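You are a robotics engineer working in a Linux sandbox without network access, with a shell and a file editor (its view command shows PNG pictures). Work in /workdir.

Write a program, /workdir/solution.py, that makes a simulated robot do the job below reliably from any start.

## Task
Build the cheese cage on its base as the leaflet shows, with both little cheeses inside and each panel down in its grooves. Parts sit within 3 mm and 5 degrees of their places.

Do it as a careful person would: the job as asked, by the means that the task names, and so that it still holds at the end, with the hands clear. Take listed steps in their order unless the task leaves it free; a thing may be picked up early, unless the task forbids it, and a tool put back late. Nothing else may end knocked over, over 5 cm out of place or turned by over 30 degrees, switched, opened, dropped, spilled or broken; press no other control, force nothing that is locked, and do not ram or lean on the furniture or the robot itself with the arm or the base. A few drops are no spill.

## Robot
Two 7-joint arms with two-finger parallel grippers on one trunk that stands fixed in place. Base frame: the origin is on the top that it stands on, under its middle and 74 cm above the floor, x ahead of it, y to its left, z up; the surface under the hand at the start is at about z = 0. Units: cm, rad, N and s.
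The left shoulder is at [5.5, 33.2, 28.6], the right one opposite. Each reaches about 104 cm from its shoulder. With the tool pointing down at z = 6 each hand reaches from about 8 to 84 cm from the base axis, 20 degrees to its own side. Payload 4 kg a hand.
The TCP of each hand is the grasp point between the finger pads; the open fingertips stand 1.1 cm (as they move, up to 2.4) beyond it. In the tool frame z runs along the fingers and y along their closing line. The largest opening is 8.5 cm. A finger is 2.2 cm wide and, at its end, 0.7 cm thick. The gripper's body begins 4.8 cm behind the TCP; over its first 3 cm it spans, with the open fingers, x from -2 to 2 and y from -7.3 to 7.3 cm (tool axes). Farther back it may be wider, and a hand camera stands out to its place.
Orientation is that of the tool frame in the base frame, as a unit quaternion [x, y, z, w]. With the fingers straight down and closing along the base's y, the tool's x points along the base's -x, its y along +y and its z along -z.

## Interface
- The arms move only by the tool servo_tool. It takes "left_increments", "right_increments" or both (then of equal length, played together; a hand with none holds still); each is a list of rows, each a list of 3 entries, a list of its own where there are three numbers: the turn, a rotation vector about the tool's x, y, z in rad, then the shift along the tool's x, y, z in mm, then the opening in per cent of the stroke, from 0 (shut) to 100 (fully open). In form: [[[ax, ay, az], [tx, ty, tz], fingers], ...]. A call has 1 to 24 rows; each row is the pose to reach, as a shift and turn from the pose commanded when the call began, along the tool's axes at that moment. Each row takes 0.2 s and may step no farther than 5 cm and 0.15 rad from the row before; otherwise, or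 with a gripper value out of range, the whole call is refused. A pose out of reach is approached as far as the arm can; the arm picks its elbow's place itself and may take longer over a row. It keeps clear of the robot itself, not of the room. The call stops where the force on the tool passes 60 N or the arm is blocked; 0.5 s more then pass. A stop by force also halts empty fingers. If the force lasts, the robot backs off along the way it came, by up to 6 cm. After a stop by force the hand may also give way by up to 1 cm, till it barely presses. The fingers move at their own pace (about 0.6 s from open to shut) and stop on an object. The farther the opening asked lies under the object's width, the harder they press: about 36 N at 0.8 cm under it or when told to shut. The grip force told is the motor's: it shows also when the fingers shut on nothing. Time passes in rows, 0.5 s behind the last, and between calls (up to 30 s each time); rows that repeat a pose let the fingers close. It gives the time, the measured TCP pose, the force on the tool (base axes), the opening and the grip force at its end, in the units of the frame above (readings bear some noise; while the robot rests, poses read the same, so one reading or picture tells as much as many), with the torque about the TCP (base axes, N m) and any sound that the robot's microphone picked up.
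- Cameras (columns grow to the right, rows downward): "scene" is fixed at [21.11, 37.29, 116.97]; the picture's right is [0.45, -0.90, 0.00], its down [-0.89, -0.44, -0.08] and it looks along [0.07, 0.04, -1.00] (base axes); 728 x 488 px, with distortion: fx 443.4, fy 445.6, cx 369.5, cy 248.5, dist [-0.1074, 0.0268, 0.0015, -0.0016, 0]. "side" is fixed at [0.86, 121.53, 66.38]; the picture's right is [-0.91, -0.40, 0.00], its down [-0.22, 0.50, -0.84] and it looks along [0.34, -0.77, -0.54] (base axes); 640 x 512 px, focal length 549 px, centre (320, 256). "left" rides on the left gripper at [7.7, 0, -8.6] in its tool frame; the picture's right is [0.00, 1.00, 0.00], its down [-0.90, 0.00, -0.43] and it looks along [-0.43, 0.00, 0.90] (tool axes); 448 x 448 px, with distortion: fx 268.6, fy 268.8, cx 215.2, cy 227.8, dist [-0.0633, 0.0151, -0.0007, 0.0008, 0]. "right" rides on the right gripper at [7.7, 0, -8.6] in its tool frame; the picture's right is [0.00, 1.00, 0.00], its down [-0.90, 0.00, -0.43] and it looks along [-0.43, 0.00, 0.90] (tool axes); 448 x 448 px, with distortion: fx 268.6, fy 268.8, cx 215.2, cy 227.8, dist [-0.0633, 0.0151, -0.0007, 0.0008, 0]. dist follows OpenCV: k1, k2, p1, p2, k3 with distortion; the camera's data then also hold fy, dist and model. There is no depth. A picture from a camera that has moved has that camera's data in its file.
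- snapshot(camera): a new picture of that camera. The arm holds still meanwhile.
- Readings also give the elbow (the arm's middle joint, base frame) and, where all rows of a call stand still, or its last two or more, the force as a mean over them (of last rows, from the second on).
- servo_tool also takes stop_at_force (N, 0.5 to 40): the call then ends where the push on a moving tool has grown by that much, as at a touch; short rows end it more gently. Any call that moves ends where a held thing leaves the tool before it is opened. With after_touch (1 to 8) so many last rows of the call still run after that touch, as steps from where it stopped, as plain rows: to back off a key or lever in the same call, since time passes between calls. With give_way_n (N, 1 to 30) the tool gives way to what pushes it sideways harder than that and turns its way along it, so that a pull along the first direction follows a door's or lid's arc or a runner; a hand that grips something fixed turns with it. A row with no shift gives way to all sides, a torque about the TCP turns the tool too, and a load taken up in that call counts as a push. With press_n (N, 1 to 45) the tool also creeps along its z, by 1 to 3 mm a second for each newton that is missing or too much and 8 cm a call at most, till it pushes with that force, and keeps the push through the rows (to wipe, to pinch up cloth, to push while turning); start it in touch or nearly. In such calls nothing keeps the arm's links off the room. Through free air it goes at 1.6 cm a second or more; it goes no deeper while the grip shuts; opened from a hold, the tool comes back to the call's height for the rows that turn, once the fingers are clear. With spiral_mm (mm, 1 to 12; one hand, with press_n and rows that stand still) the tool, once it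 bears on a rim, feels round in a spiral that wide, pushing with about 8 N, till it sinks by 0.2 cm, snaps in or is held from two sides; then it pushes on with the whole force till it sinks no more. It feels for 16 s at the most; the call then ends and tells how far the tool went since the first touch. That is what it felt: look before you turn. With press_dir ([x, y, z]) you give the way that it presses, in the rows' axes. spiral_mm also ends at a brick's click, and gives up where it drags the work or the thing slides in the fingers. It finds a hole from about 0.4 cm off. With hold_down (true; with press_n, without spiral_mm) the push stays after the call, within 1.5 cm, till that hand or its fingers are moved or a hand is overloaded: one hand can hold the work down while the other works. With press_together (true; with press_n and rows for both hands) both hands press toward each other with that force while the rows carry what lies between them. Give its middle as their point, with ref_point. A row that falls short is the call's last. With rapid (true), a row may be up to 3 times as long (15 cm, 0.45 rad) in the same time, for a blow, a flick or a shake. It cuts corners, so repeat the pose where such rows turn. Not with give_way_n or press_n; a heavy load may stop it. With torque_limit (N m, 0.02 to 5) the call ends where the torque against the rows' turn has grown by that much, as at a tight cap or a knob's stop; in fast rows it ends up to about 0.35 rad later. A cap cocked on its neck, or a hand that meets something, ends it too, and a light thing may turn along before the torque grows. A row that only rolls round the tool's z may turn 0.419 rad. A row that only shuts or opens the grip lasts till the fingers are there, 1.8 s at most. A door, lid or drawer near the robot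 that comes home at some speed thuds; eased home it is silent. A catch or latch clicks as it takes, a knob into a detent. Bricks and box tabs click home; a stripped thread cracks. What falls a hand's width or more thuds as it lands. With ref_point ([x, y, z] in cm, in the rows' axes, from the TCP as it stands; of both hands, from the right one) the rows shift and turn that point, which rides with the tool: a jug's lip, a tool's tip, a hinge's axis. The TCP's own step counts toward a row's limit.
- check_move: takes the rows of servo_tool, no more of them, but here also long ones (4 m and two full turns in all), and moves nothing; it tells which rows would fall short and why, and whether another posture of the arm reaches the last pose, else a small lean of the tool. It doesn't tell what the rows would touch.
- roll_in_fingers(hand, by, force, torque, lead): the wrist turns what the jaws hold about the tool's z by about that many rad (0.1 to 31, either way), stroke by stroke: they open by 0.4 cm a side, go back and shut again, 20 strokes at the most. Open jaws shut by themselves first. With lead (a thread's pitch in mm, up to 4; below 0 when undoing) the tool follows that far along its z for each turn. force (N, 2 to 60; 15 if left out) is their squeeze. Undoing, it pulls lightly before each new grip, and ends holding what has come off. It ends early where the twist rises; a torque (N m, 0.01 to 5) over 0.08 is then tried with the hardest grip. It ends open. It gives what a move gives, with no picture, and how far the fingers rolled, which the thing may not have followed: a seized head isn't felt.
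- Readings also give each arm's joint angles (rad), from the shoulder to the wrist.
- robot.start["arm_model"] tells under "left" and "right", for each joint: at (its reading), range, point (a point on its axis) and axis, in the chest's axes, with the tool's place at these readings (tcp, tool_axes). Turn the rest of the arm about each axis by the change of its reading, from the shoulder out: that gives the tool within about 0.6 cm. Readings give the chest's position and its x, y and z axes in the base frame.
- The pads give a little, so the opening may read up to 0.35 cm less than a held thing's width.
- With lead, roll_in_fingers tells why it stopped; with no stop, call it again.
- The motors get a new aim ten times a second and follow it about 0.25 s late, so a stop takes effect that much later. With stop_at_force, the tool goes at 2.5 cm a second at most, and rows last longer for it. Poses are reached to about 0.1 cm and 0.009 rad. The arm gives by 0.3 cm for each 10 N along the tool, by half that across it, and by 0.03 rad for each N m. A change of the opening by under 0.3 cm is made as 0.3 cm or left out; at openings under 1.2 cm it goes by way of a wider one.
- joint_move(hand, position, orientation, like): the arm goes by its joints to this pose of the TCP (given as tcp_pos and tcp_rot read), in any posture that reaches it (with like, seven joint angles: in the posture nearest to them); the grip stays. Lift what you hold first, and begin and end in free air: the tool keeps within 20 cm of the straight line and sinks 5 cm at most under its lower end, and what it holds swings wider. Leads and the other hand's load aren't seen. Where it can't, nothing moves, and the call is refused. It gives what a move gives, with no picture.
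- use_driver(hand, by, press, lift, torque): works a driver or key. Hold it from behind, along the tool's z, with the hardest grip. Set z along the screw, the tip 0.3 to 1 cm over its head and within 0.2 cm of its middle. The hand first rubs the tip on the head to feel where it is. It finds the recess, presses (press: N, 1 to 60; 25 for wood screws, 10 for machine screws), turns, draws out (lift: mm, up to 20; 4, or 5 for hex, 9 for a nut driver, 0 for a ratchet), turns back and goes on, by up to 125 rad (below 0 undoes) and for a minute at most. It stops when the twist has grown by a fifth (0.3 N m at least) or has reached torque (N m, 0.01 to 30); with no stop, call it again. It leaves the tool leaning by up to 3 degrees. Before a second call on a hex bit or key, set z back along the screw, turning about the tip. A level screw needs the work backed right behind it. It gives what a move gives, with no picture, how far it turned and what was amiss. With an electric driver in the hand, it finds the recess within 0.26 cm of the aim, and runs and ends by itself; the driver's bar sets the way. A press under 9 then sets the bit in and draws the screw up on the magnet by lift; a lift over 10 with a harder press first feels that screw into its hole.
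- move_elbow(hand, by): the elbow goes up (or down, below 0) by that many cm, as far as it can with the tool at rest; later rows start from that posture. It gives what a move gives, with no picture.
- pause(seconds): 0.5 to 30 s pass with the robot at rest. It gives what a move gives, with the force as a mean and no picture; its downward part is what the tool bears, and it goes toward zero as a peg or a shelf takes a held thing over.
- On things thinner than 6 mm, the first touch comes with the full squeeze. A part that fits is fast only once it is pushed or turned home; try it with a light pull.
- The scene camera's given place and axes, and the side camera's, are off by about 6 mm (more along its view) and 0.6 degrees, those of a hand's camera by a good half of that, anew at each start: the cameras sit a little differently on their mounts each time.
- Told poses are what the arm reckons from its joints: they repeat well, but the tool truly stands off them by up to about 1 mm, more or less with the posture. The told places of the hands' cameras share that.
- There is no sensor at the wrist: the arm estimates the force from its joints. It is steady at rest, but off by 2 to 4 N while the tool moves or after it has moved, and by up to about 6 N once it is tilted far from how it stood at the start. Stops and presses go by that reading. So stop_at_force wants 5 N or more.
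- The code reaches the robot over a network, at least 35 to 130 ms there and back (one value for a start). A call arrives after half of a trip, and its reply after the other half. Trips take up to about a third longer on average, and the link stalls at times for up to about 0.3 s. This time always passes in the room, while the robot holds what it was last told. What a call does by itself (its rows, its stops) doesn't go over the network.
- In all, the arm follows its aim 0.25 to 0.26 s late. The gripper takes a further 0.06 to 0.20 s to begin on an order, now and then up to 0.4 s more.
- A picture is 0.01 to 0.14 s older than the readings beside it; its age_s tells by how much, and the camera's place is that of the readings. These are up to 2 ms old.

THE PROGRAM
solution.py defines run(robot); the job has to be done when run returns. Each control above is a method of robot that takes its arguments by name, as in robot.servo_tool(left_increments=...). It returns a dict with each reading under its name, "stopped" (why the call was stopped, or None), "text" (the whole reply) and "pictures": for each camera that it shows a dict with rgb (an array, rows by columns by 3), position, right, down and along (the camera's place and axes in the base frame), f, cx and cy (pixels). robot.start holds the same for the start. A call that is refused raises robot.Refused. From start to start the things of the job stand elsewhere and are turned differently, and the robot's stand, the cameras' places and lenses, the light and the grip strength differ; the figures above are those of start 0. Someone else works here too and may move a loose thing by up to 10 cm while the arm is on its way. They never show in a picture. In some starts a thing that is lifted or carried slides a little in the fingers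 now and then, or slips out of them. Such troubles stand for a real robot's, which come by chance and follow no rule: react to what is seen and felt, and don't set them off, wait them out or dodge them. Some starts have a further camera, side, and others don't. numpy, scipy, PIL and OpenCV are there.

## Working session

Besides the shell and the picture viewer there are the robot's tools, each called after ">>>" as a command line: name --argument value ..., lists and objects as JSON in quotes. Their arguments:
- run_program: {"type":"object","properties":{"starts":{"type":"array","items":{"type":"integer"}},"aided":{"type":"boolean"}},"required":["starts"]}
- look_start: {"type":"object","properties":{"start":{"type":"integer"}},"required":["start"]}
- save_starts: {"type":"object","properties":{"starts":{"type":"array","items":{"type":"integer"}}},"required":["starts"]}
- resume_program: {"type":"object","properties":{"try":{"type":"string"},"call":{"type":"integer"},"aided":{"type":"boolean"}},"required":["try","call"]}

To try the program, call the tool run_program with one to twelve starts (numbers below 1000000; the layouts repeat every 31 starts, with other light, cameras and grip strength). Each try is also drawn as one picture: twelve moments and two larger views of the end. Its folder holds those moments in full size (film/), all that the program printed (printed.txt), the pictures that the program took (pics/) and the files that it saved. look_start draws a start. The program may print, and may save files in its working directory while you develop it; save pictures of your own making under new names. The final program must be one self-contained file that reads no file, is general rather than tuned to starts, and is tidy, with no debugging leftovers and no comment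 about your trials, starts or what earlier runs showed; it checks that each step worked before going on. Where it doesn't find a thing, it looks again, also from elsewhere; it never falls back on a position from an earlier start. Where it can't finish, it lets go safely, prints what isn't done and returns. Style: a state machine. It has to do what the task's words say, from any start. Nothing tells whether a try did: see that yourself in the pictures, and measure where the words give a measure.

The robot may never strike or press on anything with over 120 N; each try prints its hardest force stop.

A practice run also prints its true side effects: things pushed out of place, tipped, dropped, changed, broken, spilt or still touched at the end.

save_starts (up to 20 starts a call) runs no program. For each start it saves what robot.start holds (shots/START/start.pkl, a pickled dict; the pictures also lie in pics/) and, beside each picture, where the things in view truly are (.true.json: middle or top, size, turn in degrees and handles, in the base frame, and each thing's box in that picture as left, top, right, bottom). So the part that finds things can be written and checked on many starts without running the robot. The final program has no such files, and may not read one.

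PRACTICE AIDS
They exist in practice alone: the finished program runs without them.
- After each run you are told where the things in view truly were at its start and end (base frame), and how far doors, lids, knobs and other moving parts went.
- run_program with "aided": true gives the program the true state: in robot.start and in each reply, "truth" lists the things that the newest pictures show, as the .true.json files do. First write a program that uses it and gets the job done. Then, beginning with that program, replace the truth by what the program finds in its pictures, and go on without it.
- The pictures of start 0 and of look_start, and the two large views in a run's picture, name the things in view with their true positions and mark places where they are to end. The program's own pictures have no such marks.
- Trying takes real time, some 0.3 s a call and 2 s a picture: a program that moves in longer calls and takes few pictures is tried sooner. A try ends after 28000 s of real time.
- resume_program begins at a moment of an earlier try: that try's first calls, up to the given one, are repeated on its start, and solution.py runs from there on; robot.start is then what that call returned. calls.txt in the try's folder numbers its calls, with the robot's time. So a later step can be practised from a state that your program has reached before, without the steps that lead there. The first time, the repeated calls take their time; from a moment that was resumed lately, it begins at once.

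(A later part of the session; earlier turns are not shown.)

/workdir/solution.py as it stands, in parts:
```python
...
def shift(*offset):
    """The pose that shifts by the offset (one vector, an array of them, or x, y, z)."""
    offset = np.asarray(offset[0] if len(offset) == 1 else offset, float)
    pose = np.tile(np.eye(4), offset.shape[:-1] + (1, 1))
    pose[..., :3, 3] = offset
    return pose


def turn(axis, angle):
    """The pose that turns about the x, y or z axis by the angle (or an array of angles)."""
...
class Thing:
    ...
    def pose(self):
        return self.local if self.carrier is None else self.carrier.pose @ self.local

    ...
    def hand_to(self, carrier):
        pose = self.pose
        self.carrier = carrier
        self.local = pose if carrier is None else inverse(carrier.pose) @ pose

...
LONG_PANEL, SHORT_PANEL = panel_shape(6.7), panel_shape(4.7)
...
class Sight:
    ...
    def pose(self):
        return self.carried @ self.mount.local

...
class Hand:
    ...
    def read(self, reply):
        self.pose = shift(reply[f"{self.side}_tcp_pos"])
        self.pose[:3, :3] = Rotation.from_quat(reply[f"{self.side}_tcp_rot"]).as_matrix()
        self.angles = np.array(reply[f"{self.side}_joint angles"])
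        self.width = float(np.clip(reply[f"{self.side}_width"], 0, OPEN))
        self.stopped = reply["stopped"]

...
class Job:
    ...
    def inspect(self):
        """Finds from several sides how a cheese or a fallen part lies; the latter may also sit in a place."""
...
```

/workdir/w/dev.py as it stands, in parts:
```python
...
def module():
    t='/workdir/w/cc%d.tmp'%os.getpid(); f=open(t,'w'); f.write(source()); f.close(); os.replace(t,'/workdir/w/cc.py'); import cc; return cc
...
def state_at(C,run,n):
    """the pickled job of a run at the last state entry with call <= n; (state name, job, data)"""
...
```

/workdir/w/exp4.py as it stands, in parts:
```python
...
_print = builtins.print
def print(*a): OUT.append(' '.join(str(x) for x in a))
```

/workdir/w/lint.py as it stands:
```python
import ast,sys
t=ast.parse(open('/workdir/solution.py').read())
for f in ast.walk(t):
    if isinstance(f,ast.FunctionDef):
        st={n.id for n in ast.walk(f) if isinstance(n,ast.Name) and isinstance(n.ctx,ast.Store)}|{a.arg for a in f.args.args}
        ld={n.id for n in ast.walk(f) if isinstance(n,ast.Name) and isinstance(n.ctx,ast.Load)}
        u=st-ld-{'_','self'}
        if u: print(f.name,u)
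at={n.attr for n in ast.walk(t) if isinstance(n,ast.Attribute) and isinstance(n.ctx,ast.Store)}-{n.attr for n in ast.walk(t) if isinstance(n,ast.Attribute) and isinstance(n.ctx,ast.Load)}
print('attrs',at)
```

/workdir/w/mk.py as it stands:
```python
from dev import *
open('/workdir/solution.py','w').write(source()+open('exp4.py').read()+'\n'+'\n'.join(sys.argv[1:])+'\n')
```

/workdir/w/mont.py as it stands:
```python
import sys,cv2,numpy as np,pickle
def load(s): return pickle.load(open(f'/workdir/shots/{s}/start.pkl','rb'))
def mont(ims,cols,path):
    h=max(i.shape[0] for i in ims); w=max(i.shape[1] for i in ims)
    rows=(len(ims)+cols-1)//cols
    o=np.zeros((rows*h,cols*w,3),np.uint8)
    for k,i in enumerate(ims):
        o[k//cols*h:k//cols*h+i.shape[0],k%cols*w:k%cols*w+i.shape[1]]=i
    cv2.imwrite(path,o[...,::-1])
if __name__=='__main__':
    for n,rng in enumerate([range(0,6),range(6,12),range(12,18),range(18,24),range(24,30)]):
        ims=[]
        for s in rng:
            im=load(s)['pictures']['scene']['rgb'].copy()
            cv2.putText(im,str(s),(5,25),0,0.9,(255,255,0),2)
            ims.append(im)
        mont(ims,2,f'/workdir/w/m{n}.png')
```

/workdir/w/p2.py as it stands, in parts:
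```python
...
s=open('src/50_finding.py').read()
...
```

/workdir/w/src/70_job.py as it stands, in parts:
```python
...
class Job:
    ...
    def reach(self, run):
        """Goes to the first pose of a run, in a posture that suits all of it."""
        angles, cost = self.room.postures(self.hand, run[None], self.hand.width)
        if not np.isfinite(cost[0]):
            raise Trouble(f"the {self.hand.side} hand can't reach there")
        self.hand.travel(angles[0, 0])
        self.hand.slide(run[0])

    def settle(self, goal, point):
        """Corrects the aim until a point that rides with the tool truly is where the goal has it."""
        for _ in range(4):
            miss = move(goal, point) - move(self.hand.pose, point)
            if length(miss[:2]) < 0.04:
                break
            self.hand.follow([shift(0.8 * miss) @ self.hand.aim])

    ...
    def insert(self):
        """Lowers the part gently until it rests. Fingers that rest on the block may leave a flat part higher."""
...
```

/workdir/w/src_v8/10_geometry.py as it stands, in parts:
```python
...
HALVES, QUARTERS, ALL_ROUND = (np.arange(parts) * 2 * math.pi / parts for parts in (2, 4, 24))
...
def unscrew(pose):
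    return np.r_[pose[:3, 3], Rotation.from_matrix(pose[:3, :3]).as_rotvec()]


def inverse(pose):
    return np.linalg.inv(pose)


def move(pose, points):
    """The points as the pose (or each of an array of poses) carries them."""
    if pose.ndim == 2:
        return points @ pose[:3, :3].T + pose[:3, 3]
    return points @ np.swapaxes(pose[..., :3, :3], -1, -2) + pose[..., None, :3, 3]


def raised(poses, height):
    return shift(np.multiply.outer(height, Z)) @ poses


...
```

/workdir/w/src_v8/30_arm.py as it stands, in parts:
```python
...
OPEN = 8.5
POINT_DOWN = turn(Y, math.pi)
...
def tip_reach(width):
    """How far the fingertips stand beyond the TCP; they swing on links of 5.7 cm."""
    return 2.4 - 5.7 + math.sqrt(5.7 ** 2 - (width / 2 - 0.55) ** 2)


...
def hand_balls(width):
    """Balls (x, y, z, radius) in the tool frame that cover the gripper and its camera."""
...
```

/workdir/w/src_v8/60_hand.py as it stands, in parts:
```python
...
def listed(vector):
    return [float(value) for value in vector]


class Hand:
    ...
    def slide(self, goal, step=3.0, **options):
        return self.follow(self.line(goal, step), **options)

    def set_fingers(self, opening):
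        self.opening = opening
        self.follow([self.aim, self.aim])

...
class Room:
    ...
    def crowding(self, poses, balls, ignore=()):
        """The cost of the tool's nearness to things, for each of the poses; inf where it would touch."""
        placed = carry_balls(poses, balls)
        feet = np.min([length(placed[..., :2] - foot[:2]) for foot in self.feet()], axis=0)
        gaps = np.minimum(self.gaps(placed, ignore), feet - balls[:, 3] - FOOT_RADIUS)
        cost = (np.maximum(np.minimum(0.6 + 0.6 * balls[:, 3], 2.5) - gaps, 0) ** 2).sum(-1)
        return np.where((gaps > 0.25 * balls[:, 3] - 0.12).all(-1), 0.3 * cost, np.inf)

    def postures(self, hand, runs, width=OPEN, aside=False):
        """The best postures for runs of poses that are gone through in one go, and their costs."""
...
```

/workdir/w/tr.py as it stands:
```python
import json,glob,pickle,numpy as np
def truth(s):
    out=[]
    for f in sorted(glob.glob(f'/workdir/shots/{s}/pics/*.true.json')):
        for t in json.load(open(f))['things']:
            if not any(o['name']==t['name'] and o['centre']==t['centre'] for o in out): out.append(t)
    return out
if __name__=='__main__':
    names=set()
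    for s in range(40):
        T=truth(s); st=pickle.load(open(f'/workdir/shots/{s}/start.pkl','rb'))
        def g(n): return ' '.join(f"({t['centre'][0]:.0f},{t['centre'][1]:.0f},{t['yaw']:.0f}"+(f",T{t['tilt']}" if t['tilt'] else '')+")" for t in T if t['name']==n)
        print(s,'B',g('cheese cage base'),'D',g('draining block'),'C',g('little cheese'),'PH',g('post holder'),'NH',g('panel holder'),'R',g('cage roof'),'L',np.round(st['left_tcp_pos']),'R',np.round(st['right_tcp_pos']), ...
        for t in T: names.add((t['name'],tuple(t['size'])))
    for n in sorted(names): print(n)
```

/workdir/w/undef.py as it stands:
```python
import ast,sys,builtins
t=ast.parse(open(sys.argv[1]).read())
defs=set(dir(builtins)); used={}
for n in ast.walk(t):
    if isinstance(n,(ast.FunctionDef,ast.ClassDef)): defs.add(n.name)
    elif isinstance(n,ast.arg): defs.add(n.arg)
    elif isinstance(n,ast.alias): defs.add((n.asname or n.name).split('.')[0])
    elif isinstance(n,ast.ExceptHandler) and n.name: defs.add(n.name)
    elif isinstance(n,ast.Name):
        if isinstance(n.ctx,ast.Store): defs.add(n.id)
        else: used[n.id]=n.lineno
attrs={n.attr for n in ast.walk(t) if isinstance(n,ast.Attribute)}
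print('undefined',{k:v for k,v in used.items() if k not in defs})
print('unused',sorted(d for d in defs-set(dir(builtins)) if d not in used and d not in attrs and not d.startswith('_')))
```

View /workdir/w/a.png

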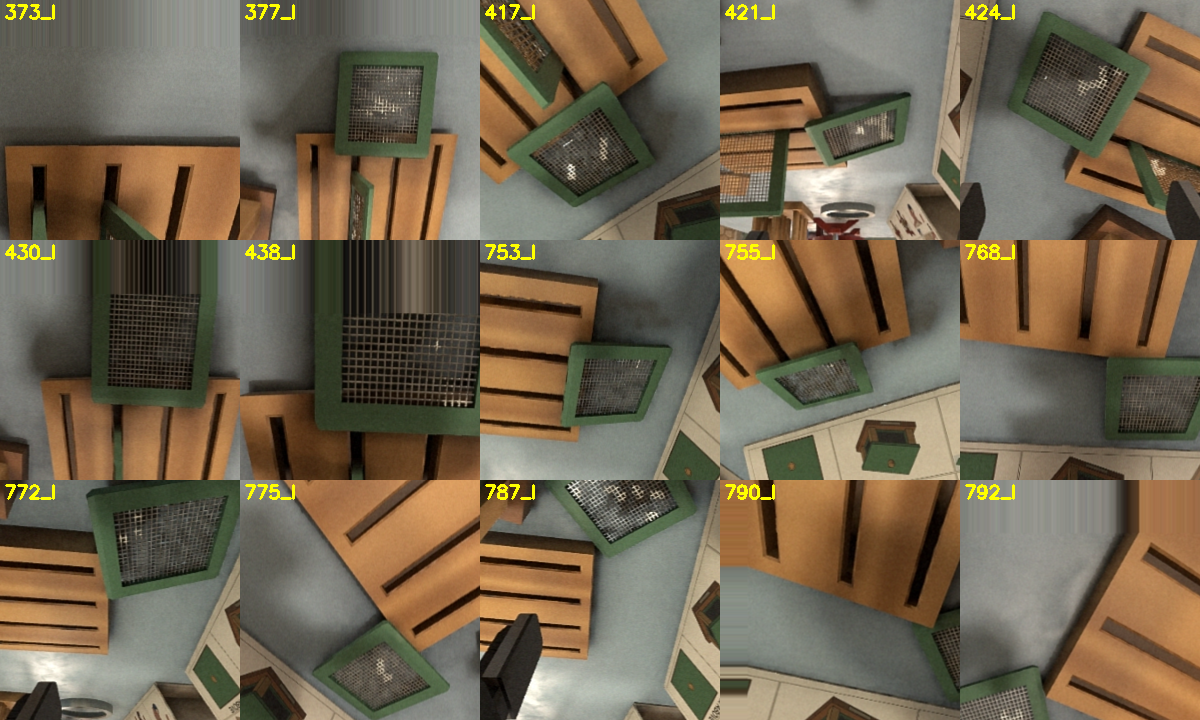

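```bash
cd /workdir/w; cat > hk_pre.py <<'E'
for h in job.room.hands: h.read(robot.start); h.aim=h.pose; h.opening=h.width
panel=[t for t in job.things if t.shape is SHORT_PANEL and t not in job.filled.values()][0]
def tell(tag,cam=None):
    h=job.hand; r=spy.snapshot(camera=cam or h.side)
    t=[(t['centre'],t['yaw'],t['tilt']) for t in r.get('truth') or [] if t['name']=='short gauze panel' and t['centre'][1]>-2]
    _print(tag,'w %.2f'%h.width,'F',h.force,t,h.stopped or '')
E
cat > hk1.py <<'E'
exec(open('/workdir/w/hk_pre.py').read(),globals())
panel.hand_to(None); panel.local=shift(51.2,9.8,0.3)@turn(Z,math.radians(-134))@turn(X,math.pi/2)@shift(0,0,-4.95)
job.fallen[panel]=panel.local; job.inspected.pop(panel,None)
job.inspect(); _print(panel.pose.round(3).tolist(), [(k[0].name,k[1],v.middle) for k,v in job.filled.items() if 'panel' in k[0].name])
job.survey=job.report
E
cat > mkh.sh <<'E'
#!/bin/bash
# mkh.sh HOOKFILE RUN CALL [extra lines]
f=$1; r=$2; n=$3; shift 3
python3 mk.py "RESUME=('$r',$n)" "HOOK='globals().update(job=job,robot=robot,spy=spy); exec(open(\"/workdir/w/$f\").read(),globals())'" "$@"
E
chmod +x mkh.sh; ./mkh.sh hk1.py 056_start351 367; tail -2 ../solution.py
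```

```text
RESUME=('056_start351',367)
HOOK='globals().update(job=job,robot=robot,spy=spy); exec(open("/workdir/w/hk1.py").read(),globals())'
```

>>> resume_program --try "055_start351" --call 747 --aided true

```text
start 351: the program ran to its end; ended at 1711 s after 12 calls; force stops 0; side effects: none; picture: runs/057_start351/film.png
truly, at the start (base frame, cm): cheese cage base middle [44.0, -5.1, 1.6], turned -5.0 degrees; grooved post middle [11.1, -16.9, 6.6], turned -1.0 degrees; grooved post middle [17.1, -17.0, 6.6], turned -1.0 degrees; grooved post middle [23.1, -17.1, 6.6], turned -1.0 degrees; grooved post middle [29.1, -17.1, 6.6], turned -1.0 degrees; draining block middle [17.0, -5.0, 0.9], turned 10.0 degrees; little cheese middle [91.4, -18.9, 1.6], turned -8.0 degrees; little cheese middle [61.8, -29.9, 1.1], turned 16.0 degrees; long gauze panel middle [72.6, 2.1, 5.6], turned 97.0 degrees; long gauze panel middle [68.2, 1.6, 5.6], turned 97.0 degrees; short gauze panel middle [63.8, 1.1, 5.6], turned 97.0 degrees; short gauze panel middle [59.4, 0.5, 5.6], turned 97.0 degrees; cage roof middle [17.2, 14.3, 2.7], turned 7.0 degrees; leaflet middle [58.3, 28.8, 13.3], turned 11.0 degrees; post holder middle [20.1, -17.0, 1.2], turned -1.0 degrees; panel holder middle [66.0, 1.3, 1.1], turned 97.0 degrees
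truly, at the end (base frame, cm): cheese cage base middle [44.0, -5.1, 1.6], turned -5.0 degrees; grooved post middle [52.0, -0.4, 6.8], turned 175.0 degrees; grooved post middle [50.9, -11.3, 6.8], turned 85.0 degrees; grooved post middle [37.0, 1.0, 6.8], turned -95.0 degrees; grooved post middle [36.0, -9.9, 6.8], turned -5.0 degrees; draining block middle [44.1, -5.1, 3.5], turned -5.0 degrees; little cheese middle [41.1, -4.8, 4.9], turned -106.0 degrees; little cheese middle [47.0, -5.4, 4.9], turned -19.0 degrees; long gauze panel middle [43.4, -10.6, 7.6], turned 174.0 degrees; long gauze panel middle [44.4, 0.3, 7.6], turned -5.0 degrees; short gauze panel middle [51.4, -5.8, 7.6], turned 85.0 degrees; short gauze panel middle [51.2, 9.8, 0.3], turned -134.0 degrees; cage roof middle [17.2, 14.3, 2.7], turned 7.0 degrees; leaflet middle [58.3, 28.8, 13.3], turned 11.0 degrees; panel holder middle [66.0, 1.3, 1.1], turned 97.0 degrees; post holder middle [20.1, -17.0, 1.2], turned -1.0 degrees
[[0.691, -0.003, -0.723, 54.796], [0.723, -0.004, 0.691, 6.323], [-0.005, -1.0, -0.0, 0.204], [0.0, 0.0, 0.0, 1.0]] [('long panel', 1, array([44.63,  0.4 ,  7.55])), ('long panel', 0, array([ 43.6 , -10.41,   7.55])), ('short panel', 1, array([51.52, -5.71,  7.55]))]
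placed 10 misses 0 cpu 14 | Not in place: short panel, roof.
```

```bash
cd /workdir/w; cat > hk2.py <<'E'
exec(open('/workdir/w/hk_pre.py').read(),globals())
panel.hand_to(None); panel.local=shift(51.2,9.77,0.3)@turn(Z,math.atan2(.723,.691))@turn(X,-math.pi/2)@shift(0,0,-4.95)
hand=job.hand=job.room.hands[0]
F=shift(51.2,9.77,0)@turn(Z,math.atan2(.723,.691)+math.pi)@shift(0,-4.95,0)
R=math.radians
def tool(phi,psi,w,down=0,out=0,e=None):
    e=(w*math.sin(psi)-0.49)/math.cos(psi) if e is None else e
    lift=max(0,0.11*math.cos(phi)-0.8*math.sin(phi))
    return F@shift(0,0,lift-down)@turn(X,phi)@shift(0,9.9+out,0)@turn(X,-psi)@POINT_DOWN@shift(0,-w/2,e-tip_reach(w))@turn(Z,math.pi)
def go(poses,ws,**o):
    steps=[unscrew(inverse(hand.aim)@p) for p in poses]
    rows=[[listed(s[3:]),listed(10*s[:3]),100*w/OPEN] for s,w in zip(steps,ws)]
    hand.read(spy.servo_tool(left_increments=rows,**o)); hand.opening=ws[-1]
    hand.aim=hand.pose if hand.stopped else poses[-1]
def psi0(w): return math.asin(0.53/(w+0.4))
w0=8.3; t0=tool(0,psi0(w0),w0,out=0.5)
run=np.array([raised(t0,8),t0,tool(R(35),psi0(5),5),tool(R(70),psi0(3.5),3.5),tool(R(100),R(50),3.5,e=0),tool(R(90),R(90),3.5,e=2.6)])
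_print('cam side',t0[:3,0],'tip',move(t0,np.array([0,-w0/2,tip_reach(w0)])))
job.reach(run); hand.set_fingers(w0); tell('off')
hand.slide(raised(t0,0.8),step=1); job.settle(raised(t0,0.8),np.zeros(3)); f0=hand.force
hand.slide(raised(hand.aim,-1.4),step=0.1,stop_at_force=6); _print('touch',hand.pose[:3,3]-t0[:3,3],f0,hand.force,hand.width)
D=0.35
go([tool(0,psi0(w0),w0,D,0.5)]*2,[w0]*2); tell('press')
ws=[7.9,7.5,7.1]
go([tool(0,psi0(w),w,D,0.25*(k==0)) for k,w in enumerate(ws)],ws); tell('squeeze')
phis=np.radians(np.arange(2.5,70.1,2.5)); W=np.interp(phis,[0,R(15),R(70)],[7.1,6.6,3.5])
for part in np.array_split(np.arange(len(phis)),7):
    go([tool(phis[k],psi0(W[k]),W[k],D) for k in part],W[part]); tell('phi %.0f'%math.degrees(phis[part[-1]]))
job.survey=job.report
E
./mkh.sh hk2.py 056_start351 367
```

```text
(no output)
```

>>> resume_program --try "055_start351" --call 747 --aided true

```text
start 351: the program ran to its end; ended at 1679 s after 0 calls; force stops 0; side effects: none; picture: runs/058_start351/film.png
truly, at the start (base frame, cm): cheese cage base middle [44.0, -5.1, 1.6], turned -5.0 degrees; grooved post middle [11.1, -16.9, 6.6], turned -1.0 degrees; grooved post middle [17.1, -17.0, 6.6], turned -1.0 degrees; grooved post middle [23.1, -17.1, 6.6], turned -1.0 degrees; grooved post middle [29.1, -17.1, 6.6], turned -1.0 degrees; draining block middle [17.0, -5.0, 0.9], turned 10.0 degrees; little cheese middle [91.4, -18.9, 1.6], turned -8.0 degrees; little cheese middle [61.8, -29.9, 1.1], turned 16.0 degrees; long gauze panel middle [72.6, 2.1, 5.6], turned 97.0 degrees; long gauze panel middle [68.2, 1.6, 5.6], turned 97.0 degrees; short gauze panel middle [63.8, 1.1, 5.6], turned 97.0 degrees; short gauze panel middle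 [59.4, 0.5, 5.6], turned 97.0 degrees; cage roof middle [17.2, 14.3, 2.7], turned 7.0 degrees; leaflet middle [58.3, 28.8, 13.3], turned 11.0 degrees; post holder middle [20.1, -17.0, 1.2], turned -1.0 degrees; panel holder middle [66.0, 1.3, 1.1], turned 97.0 degrees
truly, at the end (base frame, cm): cheese cage base middle [44.0, -5.1, 1.6], turned -5.0 degrees; grooved post middle [52.0, -0.4, 6.8], turned 175.0 degrees; grooved post middle [50.9, -11.3, 6.8], turned 85.0 degrees; grooved post middle [37.0, 1.0, 6.8], turned -95.0 degrees; grooved post middle [36.0, -9.9, 6.8], turned -5.0 degrees; draining block middle [44.1, -5.1, 3.5], turned -5.0 degrees; little cheese middle [41.1, -4.8, 4.9], turned -106.0 degrees; little cheese middle [47.0, -5.4, 4.9], turned -19.0 degrees; long gauze panel middle [43.4, -10.6, 7.6], turned 174.0 degrees; long gauze panel middle [44.4, 0.3, 7.6], turned -5.0 degrees; short gauze panel middle [51.4, -5.8, 7.6], turned 85.0 degrees; short gauze panel middle [51.2, 9.8, 0.3], turned -134.0 degrees; cage roof middle [17.2, 14.3, 2.7], turned 7.0 degrees; leaflet middle [15.0, 58.1, 13.3], turned 180.0 degrees
cam side [-0.69 -0.72  0.  ] tip [55.14  6.01  0.09]
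placed 10 misses 0 cpu 0 | CRASH File "<string>", line 19, in <module> / File "solution.py", line 1847, in reach / raise Troubl
```

```bash
cd /workdir/w; sed -i 's/e-tip_reach(w))@turn(Z,math.pi)/e-tip_reach(w))/; s/^_print(.cam side.*/_print([job.room.postures(h,run[None,:k])[1] for h in job.room.hands for k in range(2,7)])/' hk2.py
```

```text
(no output)
```

>>> resume_program --try "055_start351" --call 747 --aided true

```text
start 351: the program ran to its end; ended at 1679 s after 0 calls; force stops 0; side effects: none; picture: runs/059_start351/film.png
truly, at the start (base frame, cm): cheese cage base middle [44.0, -5.1, 1.6], turned -5.0 degrees; grooved post middle [11.1, -16.9, 6.6], turned -1.0 degrees; grooved post middle [17.1, -17.0, 6.6], turned -1.0 degrees; grooved post middle [23.1, -17.1, 6.6], turned -1.0 degrees; grooved post middle [29.1, -17.1, 6.6], turned -1.0 degrees; draining block middle [17.0, -5.0, 0.9], turned 10.0 degrees; little cheese middle [91.4, -18.9, 1.6], turned -8.0 degrees; little cheese middle [61.8, -29.9, 1.1], turned 16.0 degrees; long gauze panel middle [72.6, 2.1, 5.6], turned 97.0 degrees; long gauze panel middle [68.2, 1.6, 5.6], turned 97.0 degrees; short gauze panel middle [63.8, 1.1, 5.6], turned 97.0 degrees; short gauze panel middle [59.4, 0.5, 5.6], turned 97.0 degrees; cage roof middle [17.2, 14.3, 2.7], turned 7.0 degrees; leaflet middle [58.3, 28.8, 13.3], turned 11.0 degrees; post holder middle [20.1, -17.0, 1.2], turned -1.0 degrees; panel holder middle [66.0, 1.3, 1.1], turned 97.0 degrees
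truly, at the end (base frame, cm): cheese cage base middle [44.0, -5.1, 1.6], turned -5.0 degrees; grooved post middle [52.0, -0.4, 6.8], turned 175.0 degrees; grooved post middle [50.9, -11.3, 6.8], turned 85.0 degrees; grooved post middle [37.0, 1.0, 6.8], turned -95.0 degrees; grooved post middle [36.0, -9.9, 6.8], turned -5.0 degrees; draining block middle [44.1, -5.1, 3.5], turned -5.0 degrees; little cheese middle [41.1, -4.8, 4.9], turned -106.0 degrees; little cheese middle [47.0, -5.4, 4.9], turned -19.0 degrees; long gauze panel middle [43.4, -10.6, 7.6], turned 174.0 degrees; long gauze panel middle [44.4, 0.3, 7.6], turned -5.0 degrees; short gauze panel middle [51.4, -5.8, 7.6], turned 85.0 degrees; short gauze panel middle [51.2, 9.8, 0.3], turned -134.0 degrees; cage roof middle [17.2, 14.3, 2.7], turned 7.0 degrees; leaflet middle [15.0, 58.1, 13.3], turned 180.0 degrees
[array([0.]), array([2.27]), array([inf]), array([inf]), array([inf]), array([0.]), array([2.21]), array([34.84]), array([43.79]), array([43.79])]
placed 10 misses 0 cpu 1 | CRASH File "<string>", line 19, in <module> / File "solution.py", line 1847, in reach / raise Troubl
```

```bash
cd /workdir/w; cat > u5.py <<'E'
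from dev import *
C=module(); C.log=lambda *a:None; globals().update({k:v for k,v in vars(C).items() if not k.startswith('__') and k!='np'})
name,job,d=state_at(C,'056_start351',367); del d
panel=[t for t in job.things if t.shape is SHORT_PANEL and t not in job.filled.values()][0]; panel.hand_to(None)
R=math.radians
def tool(F,phi,psi,w,cam,e=0): return F@turn(X,phi)@shift(0,9.9,0)@turn(X,-psi)@POINT_DOWN@shift(0,-w/2,e-tip_reach(w))@turn(Z,cam)
for xy in ((51.2,9.77),(45,15),(38,14),(45,20),(58,12)):
  panel.local=shift(*xy,0.3)@turn(Z,math.atan2(.723,.691))@turn(X,-math.pi/2)@shift(0,0,-4.95)
  for lam in (62,50,40):
    out=[]
    for h in job.room.hands:
      for end in range(4):
        for cam in HALVES:
          F=shift(*xy,0)@turn(Z,math.atan2(.723,.691)+end*math.pi/2)@shift(0,-4.95,0)
          t0=tool(F,0,.06,8.3,cam)
          run=np.array([raised(t0,8),t0,tool(F,R(30),.1,5,cam),tool(F,R(lam+8),R(8),3.5,cam),tool(F,R(100),R(100-min(lam,50)),3.5,cam),tool(F,R(90),R(90),3.5,cam,2.6)])
          c=job.room.postures(h,run[None],5,aside=True)[1][0]+job.room.crowding(run[2:],hand_balls(5),[panel]).max()
          out.append('%3s'%('-' if c>99 else '%.0f'%c))
      out.append('|')
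    print(xy,lam,*out)
E
python3 u5.py
```

```text
(51.2, 9.77) 62   -   -  56  57   -   -   -   - |   -   1   -   -  44   -   -   - |
(51.2, 9.77) 50   -   -  46  47   -   -   -   - |   -   1   -   -  44  20   -   - |
(51.2, 9.77) 40   -   -  30  30   -   -   -   - |   -   0   -   -  36  15   -   - |
(45, 15) 62   -   -  52  53   -   -   -   - |   -   -   -   -  32   -   -   - |
(45, 15) 50   -   -  50  50   -   -   -   - |   -  12   -   -  44   -   -   - |
(45, 15) 40   -   -  40  40   -   -   -   - |  13  12   -   -  34  13   -   - |
(38, 14) 62   -   -  53  53   -   -  10   - |   -   -   -   -   -   -   -   - |
(38, 14) 50   -   -  50  50   -   -  10   - |   -   -   -   -   -   -   -   - |
(38, 14) 40   -   -  42  42   -   -  10   - |   -   -   -   -   -   -  11   - |
(45, 20) 62   -   -  54  50   -   -  33   - |   -  33   -   -   -   -   -   - |
(45, 20) 50   -   -  54  53   -   -  33  28 |  23  33   -   -   -   -   -   - |
(45, 20) 40  22  34  49  49   -   -  33  27 |  22  33   -   -   -   -  32   - |
(58, 12) 62   -   -   -   -   -   -   -   - |   -   -   -   -   -   -   -   - |
(58, 12) 50   -   -   -   -   -   -   -   - |   -   -   -   -   -   -   -   - |
(58, 12) 40   -   -   -   -  43  37   -   - |   -   -   -   -  44   -   -   - |
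```

```bash
cd /workdir/w; sed -i 's/e-tip_reach(w))$/e-tip_reach(w))@turn(Z,math.pi)/; /^_print(\[job/d; s/hands\[0\]/hands[1]/; s/math.atan2(.723,.691)+math.pi/math.atan2(.723,.691)/; s/left_increments/right_increments/' hk2.py; grep -n 'tip_reach(w))' hk2.py; sed -i "s/t\['centre'\]\[1\]>-2/t['centre'][1]>-3/" hk_pre.py
```

```text
9:    return F@shift(0,0,lift-down)@turn(X,phi)@shift(0,9.9+out,0)@turn(X,-psi)@POINT_DOWN@shift(0,-w/2,e-tip_reach(w))@turn(Z,math.pi)
```

>>> resume_program --try "055_start351" --call 747 --aided true

```text
start 351: the program ran to its end; ended at 1713 s after 30 calls; force stops 0; side effects: none; picture: runs/060_start351/film.png
truly, at the start (base frame, cm): cheese cage base middle [44.0, -5.1, 1.6], turned -5.0 degrees; grooved post middle [11.1, -16.9, 6.6], turned -1.0 degrees; grooved post middle [17.1, -17.0, 6.6], turned -1.0 degrees; grooved post middle [23.1, -17.1, 6.6], turned -1.0 degrees; grooved post middle [29.1, -17.1, 6.6], turned -1.0 degrees; draining block middle [17.0, -5.0, 0.9], turned 10.0 degrees; little cheese middle [91.4, -18.9, 1.6], turned -8.0 degrees; little cheese middle [61.8, -29.9, 1.1], turned 16.0 degrees; long gauze panel middle [72.6, 2.1, 5.6], turned 97.0 degrees; long gauze panel middle [68.2, 1.6, 5.6], turned 97.0 degrees; short gauze panel middle [63.8, 1.1, 5.6], turned 97.0 degrees; short gauze panel middle [59.4, 0.5, 5.6], turned 97.0 degrees; cage roof middle [17.2, 14.3, 2.7], turned 7.0 degrees; leaflet middle [58.3, 28.8, 13.3], turned 11.0 degrees; post holder middle [20.1, -17.0, 1.2], turned -1.0 degrees; panel holder middle [66.0, 1.3, 1.1], turned 97.0 degrees
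truly, at the end (base frame, cm): cheese cage base middle [44.0, -5.1, 1.6], turned -5.0 degrees; grooved post middle [52.0, -0.3, 6.8], turned 176.0 degrees; grooved post middle [51.0, -11.3, 6.8], turned 86.0 degrees; grooved post middle [37.0, 1.0, 6.8], turned -95.0 degrees; grooved post middle [36.0, -9.9, 6.8], turned -5.0 degrees; draining block middle [44.1, -5.2, 3.5], turned -5.0 degrees; little cheese middle [41.1, -4.8, 4.9], turned -106.0 degrees; little cheese middle [47.0, -5.4, 4.9], turned -19.0 degrees; long gauze panel middle [43.4, -10.6, 7.6], turned 174.0 degrees; long gauze panel middle [44.4, 0.3, 7.6], turned -5.0 degrees; short gauze panel middle [51.5, -5.9, 7.6], turned 84.0 degrees; short gauze panel middle [51.2, 9.7, 0.3], turned -134.0 degrees; cage roof middle [17.2, 14.3, 2.7], turned 7.0 degrees; panel holder middle [66.1, 1.3, 1.1], turned 97.0 degrees; leaflet middle [58.3, 28.8, 13.3], turned 11.0 degrees; small beech board middle [86.3, -12.3, 0.4], turned -26.0 degrees
off w 8.50 F [-2.9 -0.4 -1.8] [([51.2, 9.8, 0.3], -134.0, 90)] 
touch [ 0.03  0.03 -0.18] [-1.8  0.1  0.3] [-2.5 -0.2  1.5] 8.5
press w 8.50 F [-2.2  0.5  3.8] [([51.2, 9.8, 0.3], -134.0, 90)] 
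squeeze w 6.97 F [-2.5 -0.5  5.6] [([51.3, 9.7, 0.3], -134.0, 90)] 
phi 10 w 6.92 F [-3.4 -1.3 -0.4] [([51.2, 9.7, 0.3], -134.0, 90)] 
phi 20 w 6.33 F [-2.1  0.  -0.3] [([51.2, 9.7, 0.3], -134.0, 90)] 
phi 30 w 5.91 F [-2.6 -0.1 -0.2] [([51.2, 9.7, 0.3], -134.0, 90)] 
phi 40 w 5.20 F [-3.   1.3 -0.3] [([51.2, 9.7, 0.3], -134.0, 90)] 
phi 50 w 4.81 F [-2.8  2.3  2.8] [([51.2, 9.7, 0.3], -134.0, 90)] 
phi 60 w 4.00 F [-1.6  0.3  1.1] [([51.2, 9.7, 0.3], -134.0, 90)] 
phi 70 w 3.40 F [-2.5 -0.3  0.8] [([51.2, 9.7, 0.3], -134.0, 90)] 
placed 10 misses 0 cpu 1 | Not in place: short panel, roof.
```

```bash
cd /workdir/w; python3 - <<'E'
s=open('hk2.py').read()
a=s.index('w0=8.3'); 
s=s[:a]+'''w0=8.5; t0=tool(0,psi0(w0),w0,out=0.5)
run=np.array([raised(t0,8),t0,tool(R(35),psi0(5),5),tool(R(70),psi0(3.5),3.5),tool(R(100),R(50),3.5,e=0),tool(R(90),R(90),3.5,e=2.6)])
job.reach(run)
hand.slide(raised(t0,0.8),step=1); job.settle(raised(t0,0.8),np.zeros(3)); f0=hand.force
hand.slide(raised(hand.aim,-1.4),step=0.1,stop_at_force=6); _print('touch',hand.pose[:3,3]-t0[:3,3],f0,hand.force,hand.width)
exec(open('/workdir/w/hk2b.py').read(),globals())
job.survey=job.report
'''
open('hk2.py','w').write(s)
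open('hk2b.py','w').write('''
D=0.75
def off(): 
    o=unscrew(inverse(hand.aim)@hand.pose); _print('     off',o[:3],np.degrees(o[3:]))
go([tool(0,psi0(w0),w0,D,0.5)]*2,[w0]*2); tell('press'); off()
for k,w in enumerate([8.0,7.5,7.1]):
    go([tool(0,psi0(w),w,D,0.25*(k==0))]*2,[w]*2); tell('squeeze'); off()
for phi,w in ((2,7.1),(4,7.1),(7,6.7),(10,6.7),(15,6.3)):
    go([tool(R(phi),psi0(w),w,D)],[w]); tell('phi %.0f'%phi); off()
''')
E
python3 - <<'E'
import sys; sys.path.insert(0,'/workdir/w')
from mont import mont
import cv2,glob
fs=sorted(glob.glob('/workdir/runs/060_start351/pics/*right.png'))[-10:]
mont([cv2.imread(f)[150:,:,::-1].copy() for f in fs[1:4]],3,'/workdir/w/a.png')
E
```

```text
(no output)
```

View /workdir/w/a.png

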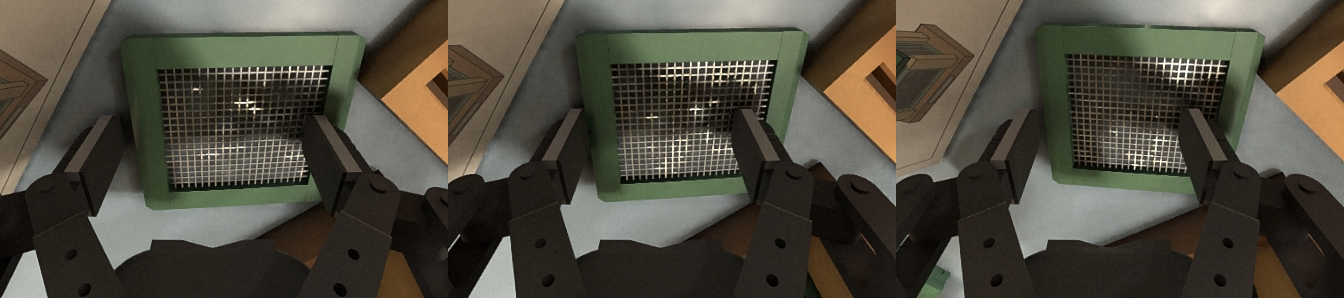

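>>> resume_program --try "055_start351" --call 747 --aided true

```text
start 351: the program ran to its end; ended at 1709 s after 28 calls; force stops 0; side effects: none; picture: runs/061_start351/film.png
truly, at the start (base frame, cm): cheese cage base middle [44.0, -5.1, 1.6], turned -5.0 degrees; grooved post middle [11.1, -16.9, 6.6], turned -1.0 degrees; grooved post middle [17.1, -17.0, 6.6], turned -1.0 degrees; grooved post middle [23.1, -17.1, 6.6], turned -1.0 degrees; grooved post middle [29.1, -17.1, 6.6], turned -1.0 degrees; draining block middle [17.0, -5.0, 0.9], turned 10.0 degrees; little cheese middle [91.4, -18.9, 1.6], turned -8.0 degrees; little cheese middle [61.8, -29.9, 1.1], turned 16.0 degrees; long gauze panel middle [72.6, 2.1, 5.6], turned 97.0 degrees; long gauze panel middle [68.2, 1.6, 5.6], turned 97.0 degrees; short gauze panel middle [63.8, 1.1, 5.6], turned 97.0 degrees; short gauze panel middle [59.4, 0.5, 5.6], turned 97.0 degrees; cage roof middle [17.2, 14.3, 2.7], turned 7.0 degrees; leaflet middle [58.3, 28.8, 13.3], turned 11.0 degrees; post holder middle [20.1, -17.0, 1.2], turned -1.0 degrees; panel holder middle [66.0, 1.3, 1.1], turned 97.0 degrees
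truly, at the end (base frame, cm): cheese cage base middle [44.0, -5.1, 1.6], turned -5.0 degrees; grooved post middle [52.0, -0.4, 6.8], turned 175.0 degrees; grooved post middle [50.9, -11.3, 6.8], turned 85.0 degrees; grooved post middle [37.0, 1.0, 6.8], turned -95.0 degrees; grooved post middle [36.0, -9.9, 6.8], turned -5.0 degrees; draining block middle [44.1, -5.1, 3.5], turned -5.0 degrees; little cheese middle [41.1, -4.8, 4.9], turned -106.0 degrees; little cheese middle [47.0, -5.4, 4.9], turned -19.0 degrees; long gauze panel middle [43.4, -10.6, 7.6], turned 174.0 degrees; long gauze panel middle [44.4, 0.3, 7.6], turned -5.0 degrees; short gauze panel middle [51.4, -5.8, 7.6], turned 85.0 degrees; short gauze panel middle [50.8, 10.1, 0.3], turned -132.0 degrees; cage roof middle [17.2, 14.3, 2.7], turned 7.0 degrees; panel holder middle [66.0, 1.3, 1.1], turned 97.0 degrees; leaflet middle [58.3, 28.8, 13.3], turned 11.0 degrees; leaflet middle [15.0, 58.1, 13.3], turned 180.0 degrees
touch [-0.   -0.07 -0.1 ] [-2.2 -0.8  1.6] [-2.2  0.2  0.3] 8.5
press w 8.50 F [-5.  -4.1 10.1] [([51.2, 9.8, 0.3], -134.0, 90)] 
     off [ 0.03  0.14 -0.62] [-0.12  0.1   0.35]
squeeze w 8.12 F [-2.6 -1.8  8.2] [([51.1, 10.1, 0.3], -134.0, 90)] 
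     off [ 0.22  0.03 -0.6 ] [-0.07  0.17  0.1 ]
squeeze w 7.41 F [-2.6  1.   8. ] [([51.3, 10.1, 0.3], -134.0, 90)] 
     off [ 0.23 -0.09 -0.67] [-0.13  0.55  0.01]
squeeze w 7.08 F [-2.2 -0.1  9.8] [([51.3, 10.0, 0.3], -134.0, 90)] 
     off [ 0.27 -0.02 -0.66] [-0.17  0.56 -0.1 ]
phi 2 w 7.08 F [-0.7  0.6  6.4] [([51.3, 10.0, 0.3], -134.0, 90)] 
     off [ 0.24 -0.09 -0.56] [-0.63  0.73 -0.25]
phi 4 w 7.25 F [-2.2  0.   0.5] [([51.3, 10.0, 0.3], -134.0, 90)] stopped in row 1 (right hand): the held thing left the tool; the commanded pose is now the measured one
     off [-0.  0.  0.] [-0. -0.  0.]
phi 7 w 6.76 F [-1.1 -1.1  4.7] [([51.1, 10.1, 0.3], -132.0, 90)] 
     off [ 0.22  0.05 -0.37] [-0.24  0.31 -0.12]
phi 10 w 6.76 F [-0.2 -0.3  3.9] [([51.1, 10.0, 0.3], -132.0, 90)] 
     off [ 0.15 -0.   -0.29] [-0.15  0.37 -0.28]
phi 15 w 6.37 F [-2.  -1.1  0.5] [([50.8, 10.1, 0.3], -132.0, 90)] 
     off [ 0.07 -0.04 -0.02] [0.19 0.2  0.15]
placed 10 misses 0 cpu 1 | !! call 388 servo_tool stopped in row 1 (right hand): the held thing left the tool; the comma | Not in place: short panel, roof.
```

```bash
cd /workdir/w; python3 - <<'E'
s=open('hk2.py').read()
a=s.index('w0=8.5'); 
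s=s[:a]+'''w0=8.5; t0=tool(0,psi0(w0),w0,out=0.5)
run=np.array([raised(t0,8),t0,tool(R(35),psi0(5),5),tool(R(70),psi0(3.5),3.5),tool(R(100),R(50),3.5,e=0),tool(R(90),R(90),3.5,e=2.6)])
job.reach(run)
def state():
    r=spy.snapshot(camera=hand.side)
    return [t for t in r['truth'] if t['name']=='short gauze panel' and t['centre'][1]>-3][0]
def brief():
    t=state(); return '[w%.1f F%.0f z%.1f t%d%s]'%(hand.width,hand.force[2],t['centre'][2],t['tilt'],' STOP' if hand.stopped else '')
def begin(gap):
    global F,psi0
    hand.aim=hand.pose; hand.slide(raised(hand.aim,max(0,4-hand.aim[2,3])),step=1); hand.set_fingers(OPEN)
    t=state(); yaw=math.radians(t['yaw']); yaw+=math.pi*(math.cos(yaw-0.8)<0)
    F=shift(*t['centre'][:2],0)@turn(Z,yaw)@shift(0,-4.95,0)
    psi0=lambda w: math.asin(gap/(w+0.4))
    t0=tool(0,psi0(w0),w0,out=0.5); hand.slide(raised(t0,2),step=1); hand.slide(raised(t0,0.5),step=1); job.settle(raised(t0,0.5),np.zeros(3))
exec(open('/workdir/w/hk2b.py').read(),globals())
job.survey=job.report
'''
open('hk2.py','w').write(s)
open('hk2b.py','w').write('''
for gap,D,rate in ((0.25,0.75,0.35),(0.25,1.3,0.35),(0.05,1.3,0.35),(0.4,1.3,0.35)):
    begin(gap); out=[]
    go([tool(0,psi0(w0),w0,D*k,0.5) for k in (0.3,0.6,1,1)],[w0]*4); out.append(brief())
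    go([tool(0,psi0(w),w,D,0.25*(k==0)) for k,w in enumerate([8,7.5,7.1])],[8,7.5,7.1]); out.append(brief())
    ws=7.1-rate*np.arange(1,5); go([tool(R(2*k),psi0(w),w,D) for k,w in enumerate(ws)],ws); out.append(brief())
    if not hand.stopped:
        ws=ws[-1]-rate*np.arange(1,3); go([tool(R(10+5*k),psi0(w),w,D) for k,w in enumerate(ws)],ws); out.append(brief())
    _print(gap,D,*out)
    if state()['tilt']<86: go([tool(R(a),psi0(ws[-1]),ws[-1],D) for a in (10,5,1)],[ws[-1]]*3); hand.set_fingers(7)
''')
E
```

```text
(no output)
```

>>> resume_program --try "055_start351" --call 747 --aided true

```text
start 351: the program ran to its end; ended at 1742 s after 68 calls; force stops 0; side effects: cc panel3 is still touched; picture: runs/062_start351/film.png
truly, at the start (base frame, cm): cheese cage base middle [44.0, -5.1, 1.6], turned -5.0 degrees; grooved post middle [11.1, -16.9, 6.6], turned -1.0 degrees; grooved post middle [17.1, -17.0, 6.6], turned -1.0 degrees; grooved post middle [23.1, -17.1, 6.6], turned -1.0 degrees; grooved post middle [29.1, -17.1, 6.6], turned -1.0 degrees; draining block middle [17.0, -5.0, 0.9], turned 10.0 degrees; little cheese middle [91.4, -18.9, 1.6], turned -8.0 degrees; little cheese middle [61.8, -29.9, 1.1], turned 16.0 degrees; long gauze panel middle [72.6, 2.1, 5.6], turned 97.0 degrees; long gauze panel middle [68.2, 1.6, 5.6], turned 97.0 degrees; short gauze panel middle [63.8, 1.1, 5.6], turned 97.0 degrees; short gauze panel middle [59.4, 0.5, 5.6], turned 97.0 degrees; cage roof middle [17.2, 14.3, 2.7], turned 7.0 degrees; leaflet middle [58.3, 28.8, 13.3], turned 11.0 degrees; post holder middle [20.1, -17.0, 1.2], turned -1.0 degrees; panel holder middle [66.0, 1.3, 1.1], turned 97.0 degrees
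truly, at the end (base frame, cm): cheese cage base middle [44.0, -5.1, 1.6], turned -5.0 degrees; grooved post middle [52.0, -0.4, 6.8], turned 175.0 degrees; grooved post middle [50.9, -11.3, 6.8], turned 85.0 degrees; grooved post middle [37.0, 1.0, 6.8], turned -95.0 degrees; grooved post middle [36.0, -9.9, 6.8], turned -5.0 degrees; draining block middle [44.1, -5.1, 3.5], turned -5.0 degrees; little cheese middle [41.1, -4.8, 4.9], turned -106.0 degrees; little cheese middle [47.0, -5.4, 4.9], turned -19.0 degrees; long gauze panel middle [43.4, -10.6, 7.6], turned 174.0 degrees; long gauze panel middle [44.4, 0.3, 7.6], turned -5.0 degrees; short gauze panel middle [51.4, -5.8, 7.6], turned 85.0 degrees; short gauze panel middle [49.8, 11.6, 0.3], turned -132.0 degrees; cage roof middle [17.2, 14.3, 2.7], turned 7.0 degrees; leaflet middle [58.1, 29.5, 13.3], turned 10.0 degrees; panel holder middle [66.2, 1.2, 1.1], turned 97.0 degrees; leaflet middle [15.0, 58.1, 13.3], turned 180.0 degrees
0.25 0.75 [w8.5 F9 z0.3 t90] [w7.2 F1 z0.3 t90 STOP] [w5.6 F6 z0.3 t90] [w5.0 F0 z0.3 t90]
0.25 1.3 [w8.5 F14 z0.3 t90] [w7.2 F3 z0.3 t90 STOP] [w5.8 F10 z0.3 t90] [w5.0 F2 z0.3 t90]
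0.05 1.3 [w8.5 F17 z0.3 t90] [w7.3 F20 z0.3 t90] [w5.6 F3 z0.3 t90 STOP]
0.4 1.3 [w8.5 F16 z0.3 t90] [w7.0 F15 z0.3 t90] [w5.8 F1 z0.3 t90 STOP]
placed 10 misses 0 cpu 1 | !! call 382 servo_tool stopped in row 3 (right hand): the held thing left the tool; the comma | !! call 400 servo_tool stopped in row 3 (right hand): the held thing left the tool; the comma | ?? call 405 short gauze panel [50.0, 10.9, 0.3] -132.0 90 err [-1.2   1.13  0.  ] | ?? call 409 short gauze panel [49.9, 10.8, 0.3] -132.0 90 err [-1.3   1.03  0.  ] | ?? call 416 short gauze panel [50.1, 10.9, 0.3] -132.0 90 err [-1.1   1.13  0.  ] | !! call 417 servo_tool stopped in row 4 (right hand): th
```

```bash
cd /workdir && cp w/final_v8.py solution.py && wc -l solution.py && python3 -c "import ast;ast.parse(open('solution.py').read());print('ok')" && cd w && python3 lint.py; python3 undef.py ../solution.py; grep -n "truth\|open(\|pickle\|DEBUG\|start [0-9]" ../solution.py | head -20; ls /workdir/runs | tail -5
```

```text
2250 solution.py
ok
edges_from {'eye'}
attrs set()
undefined {}
unused []
058_start351
059_start351
060_start351
061_start351
062_start351
```

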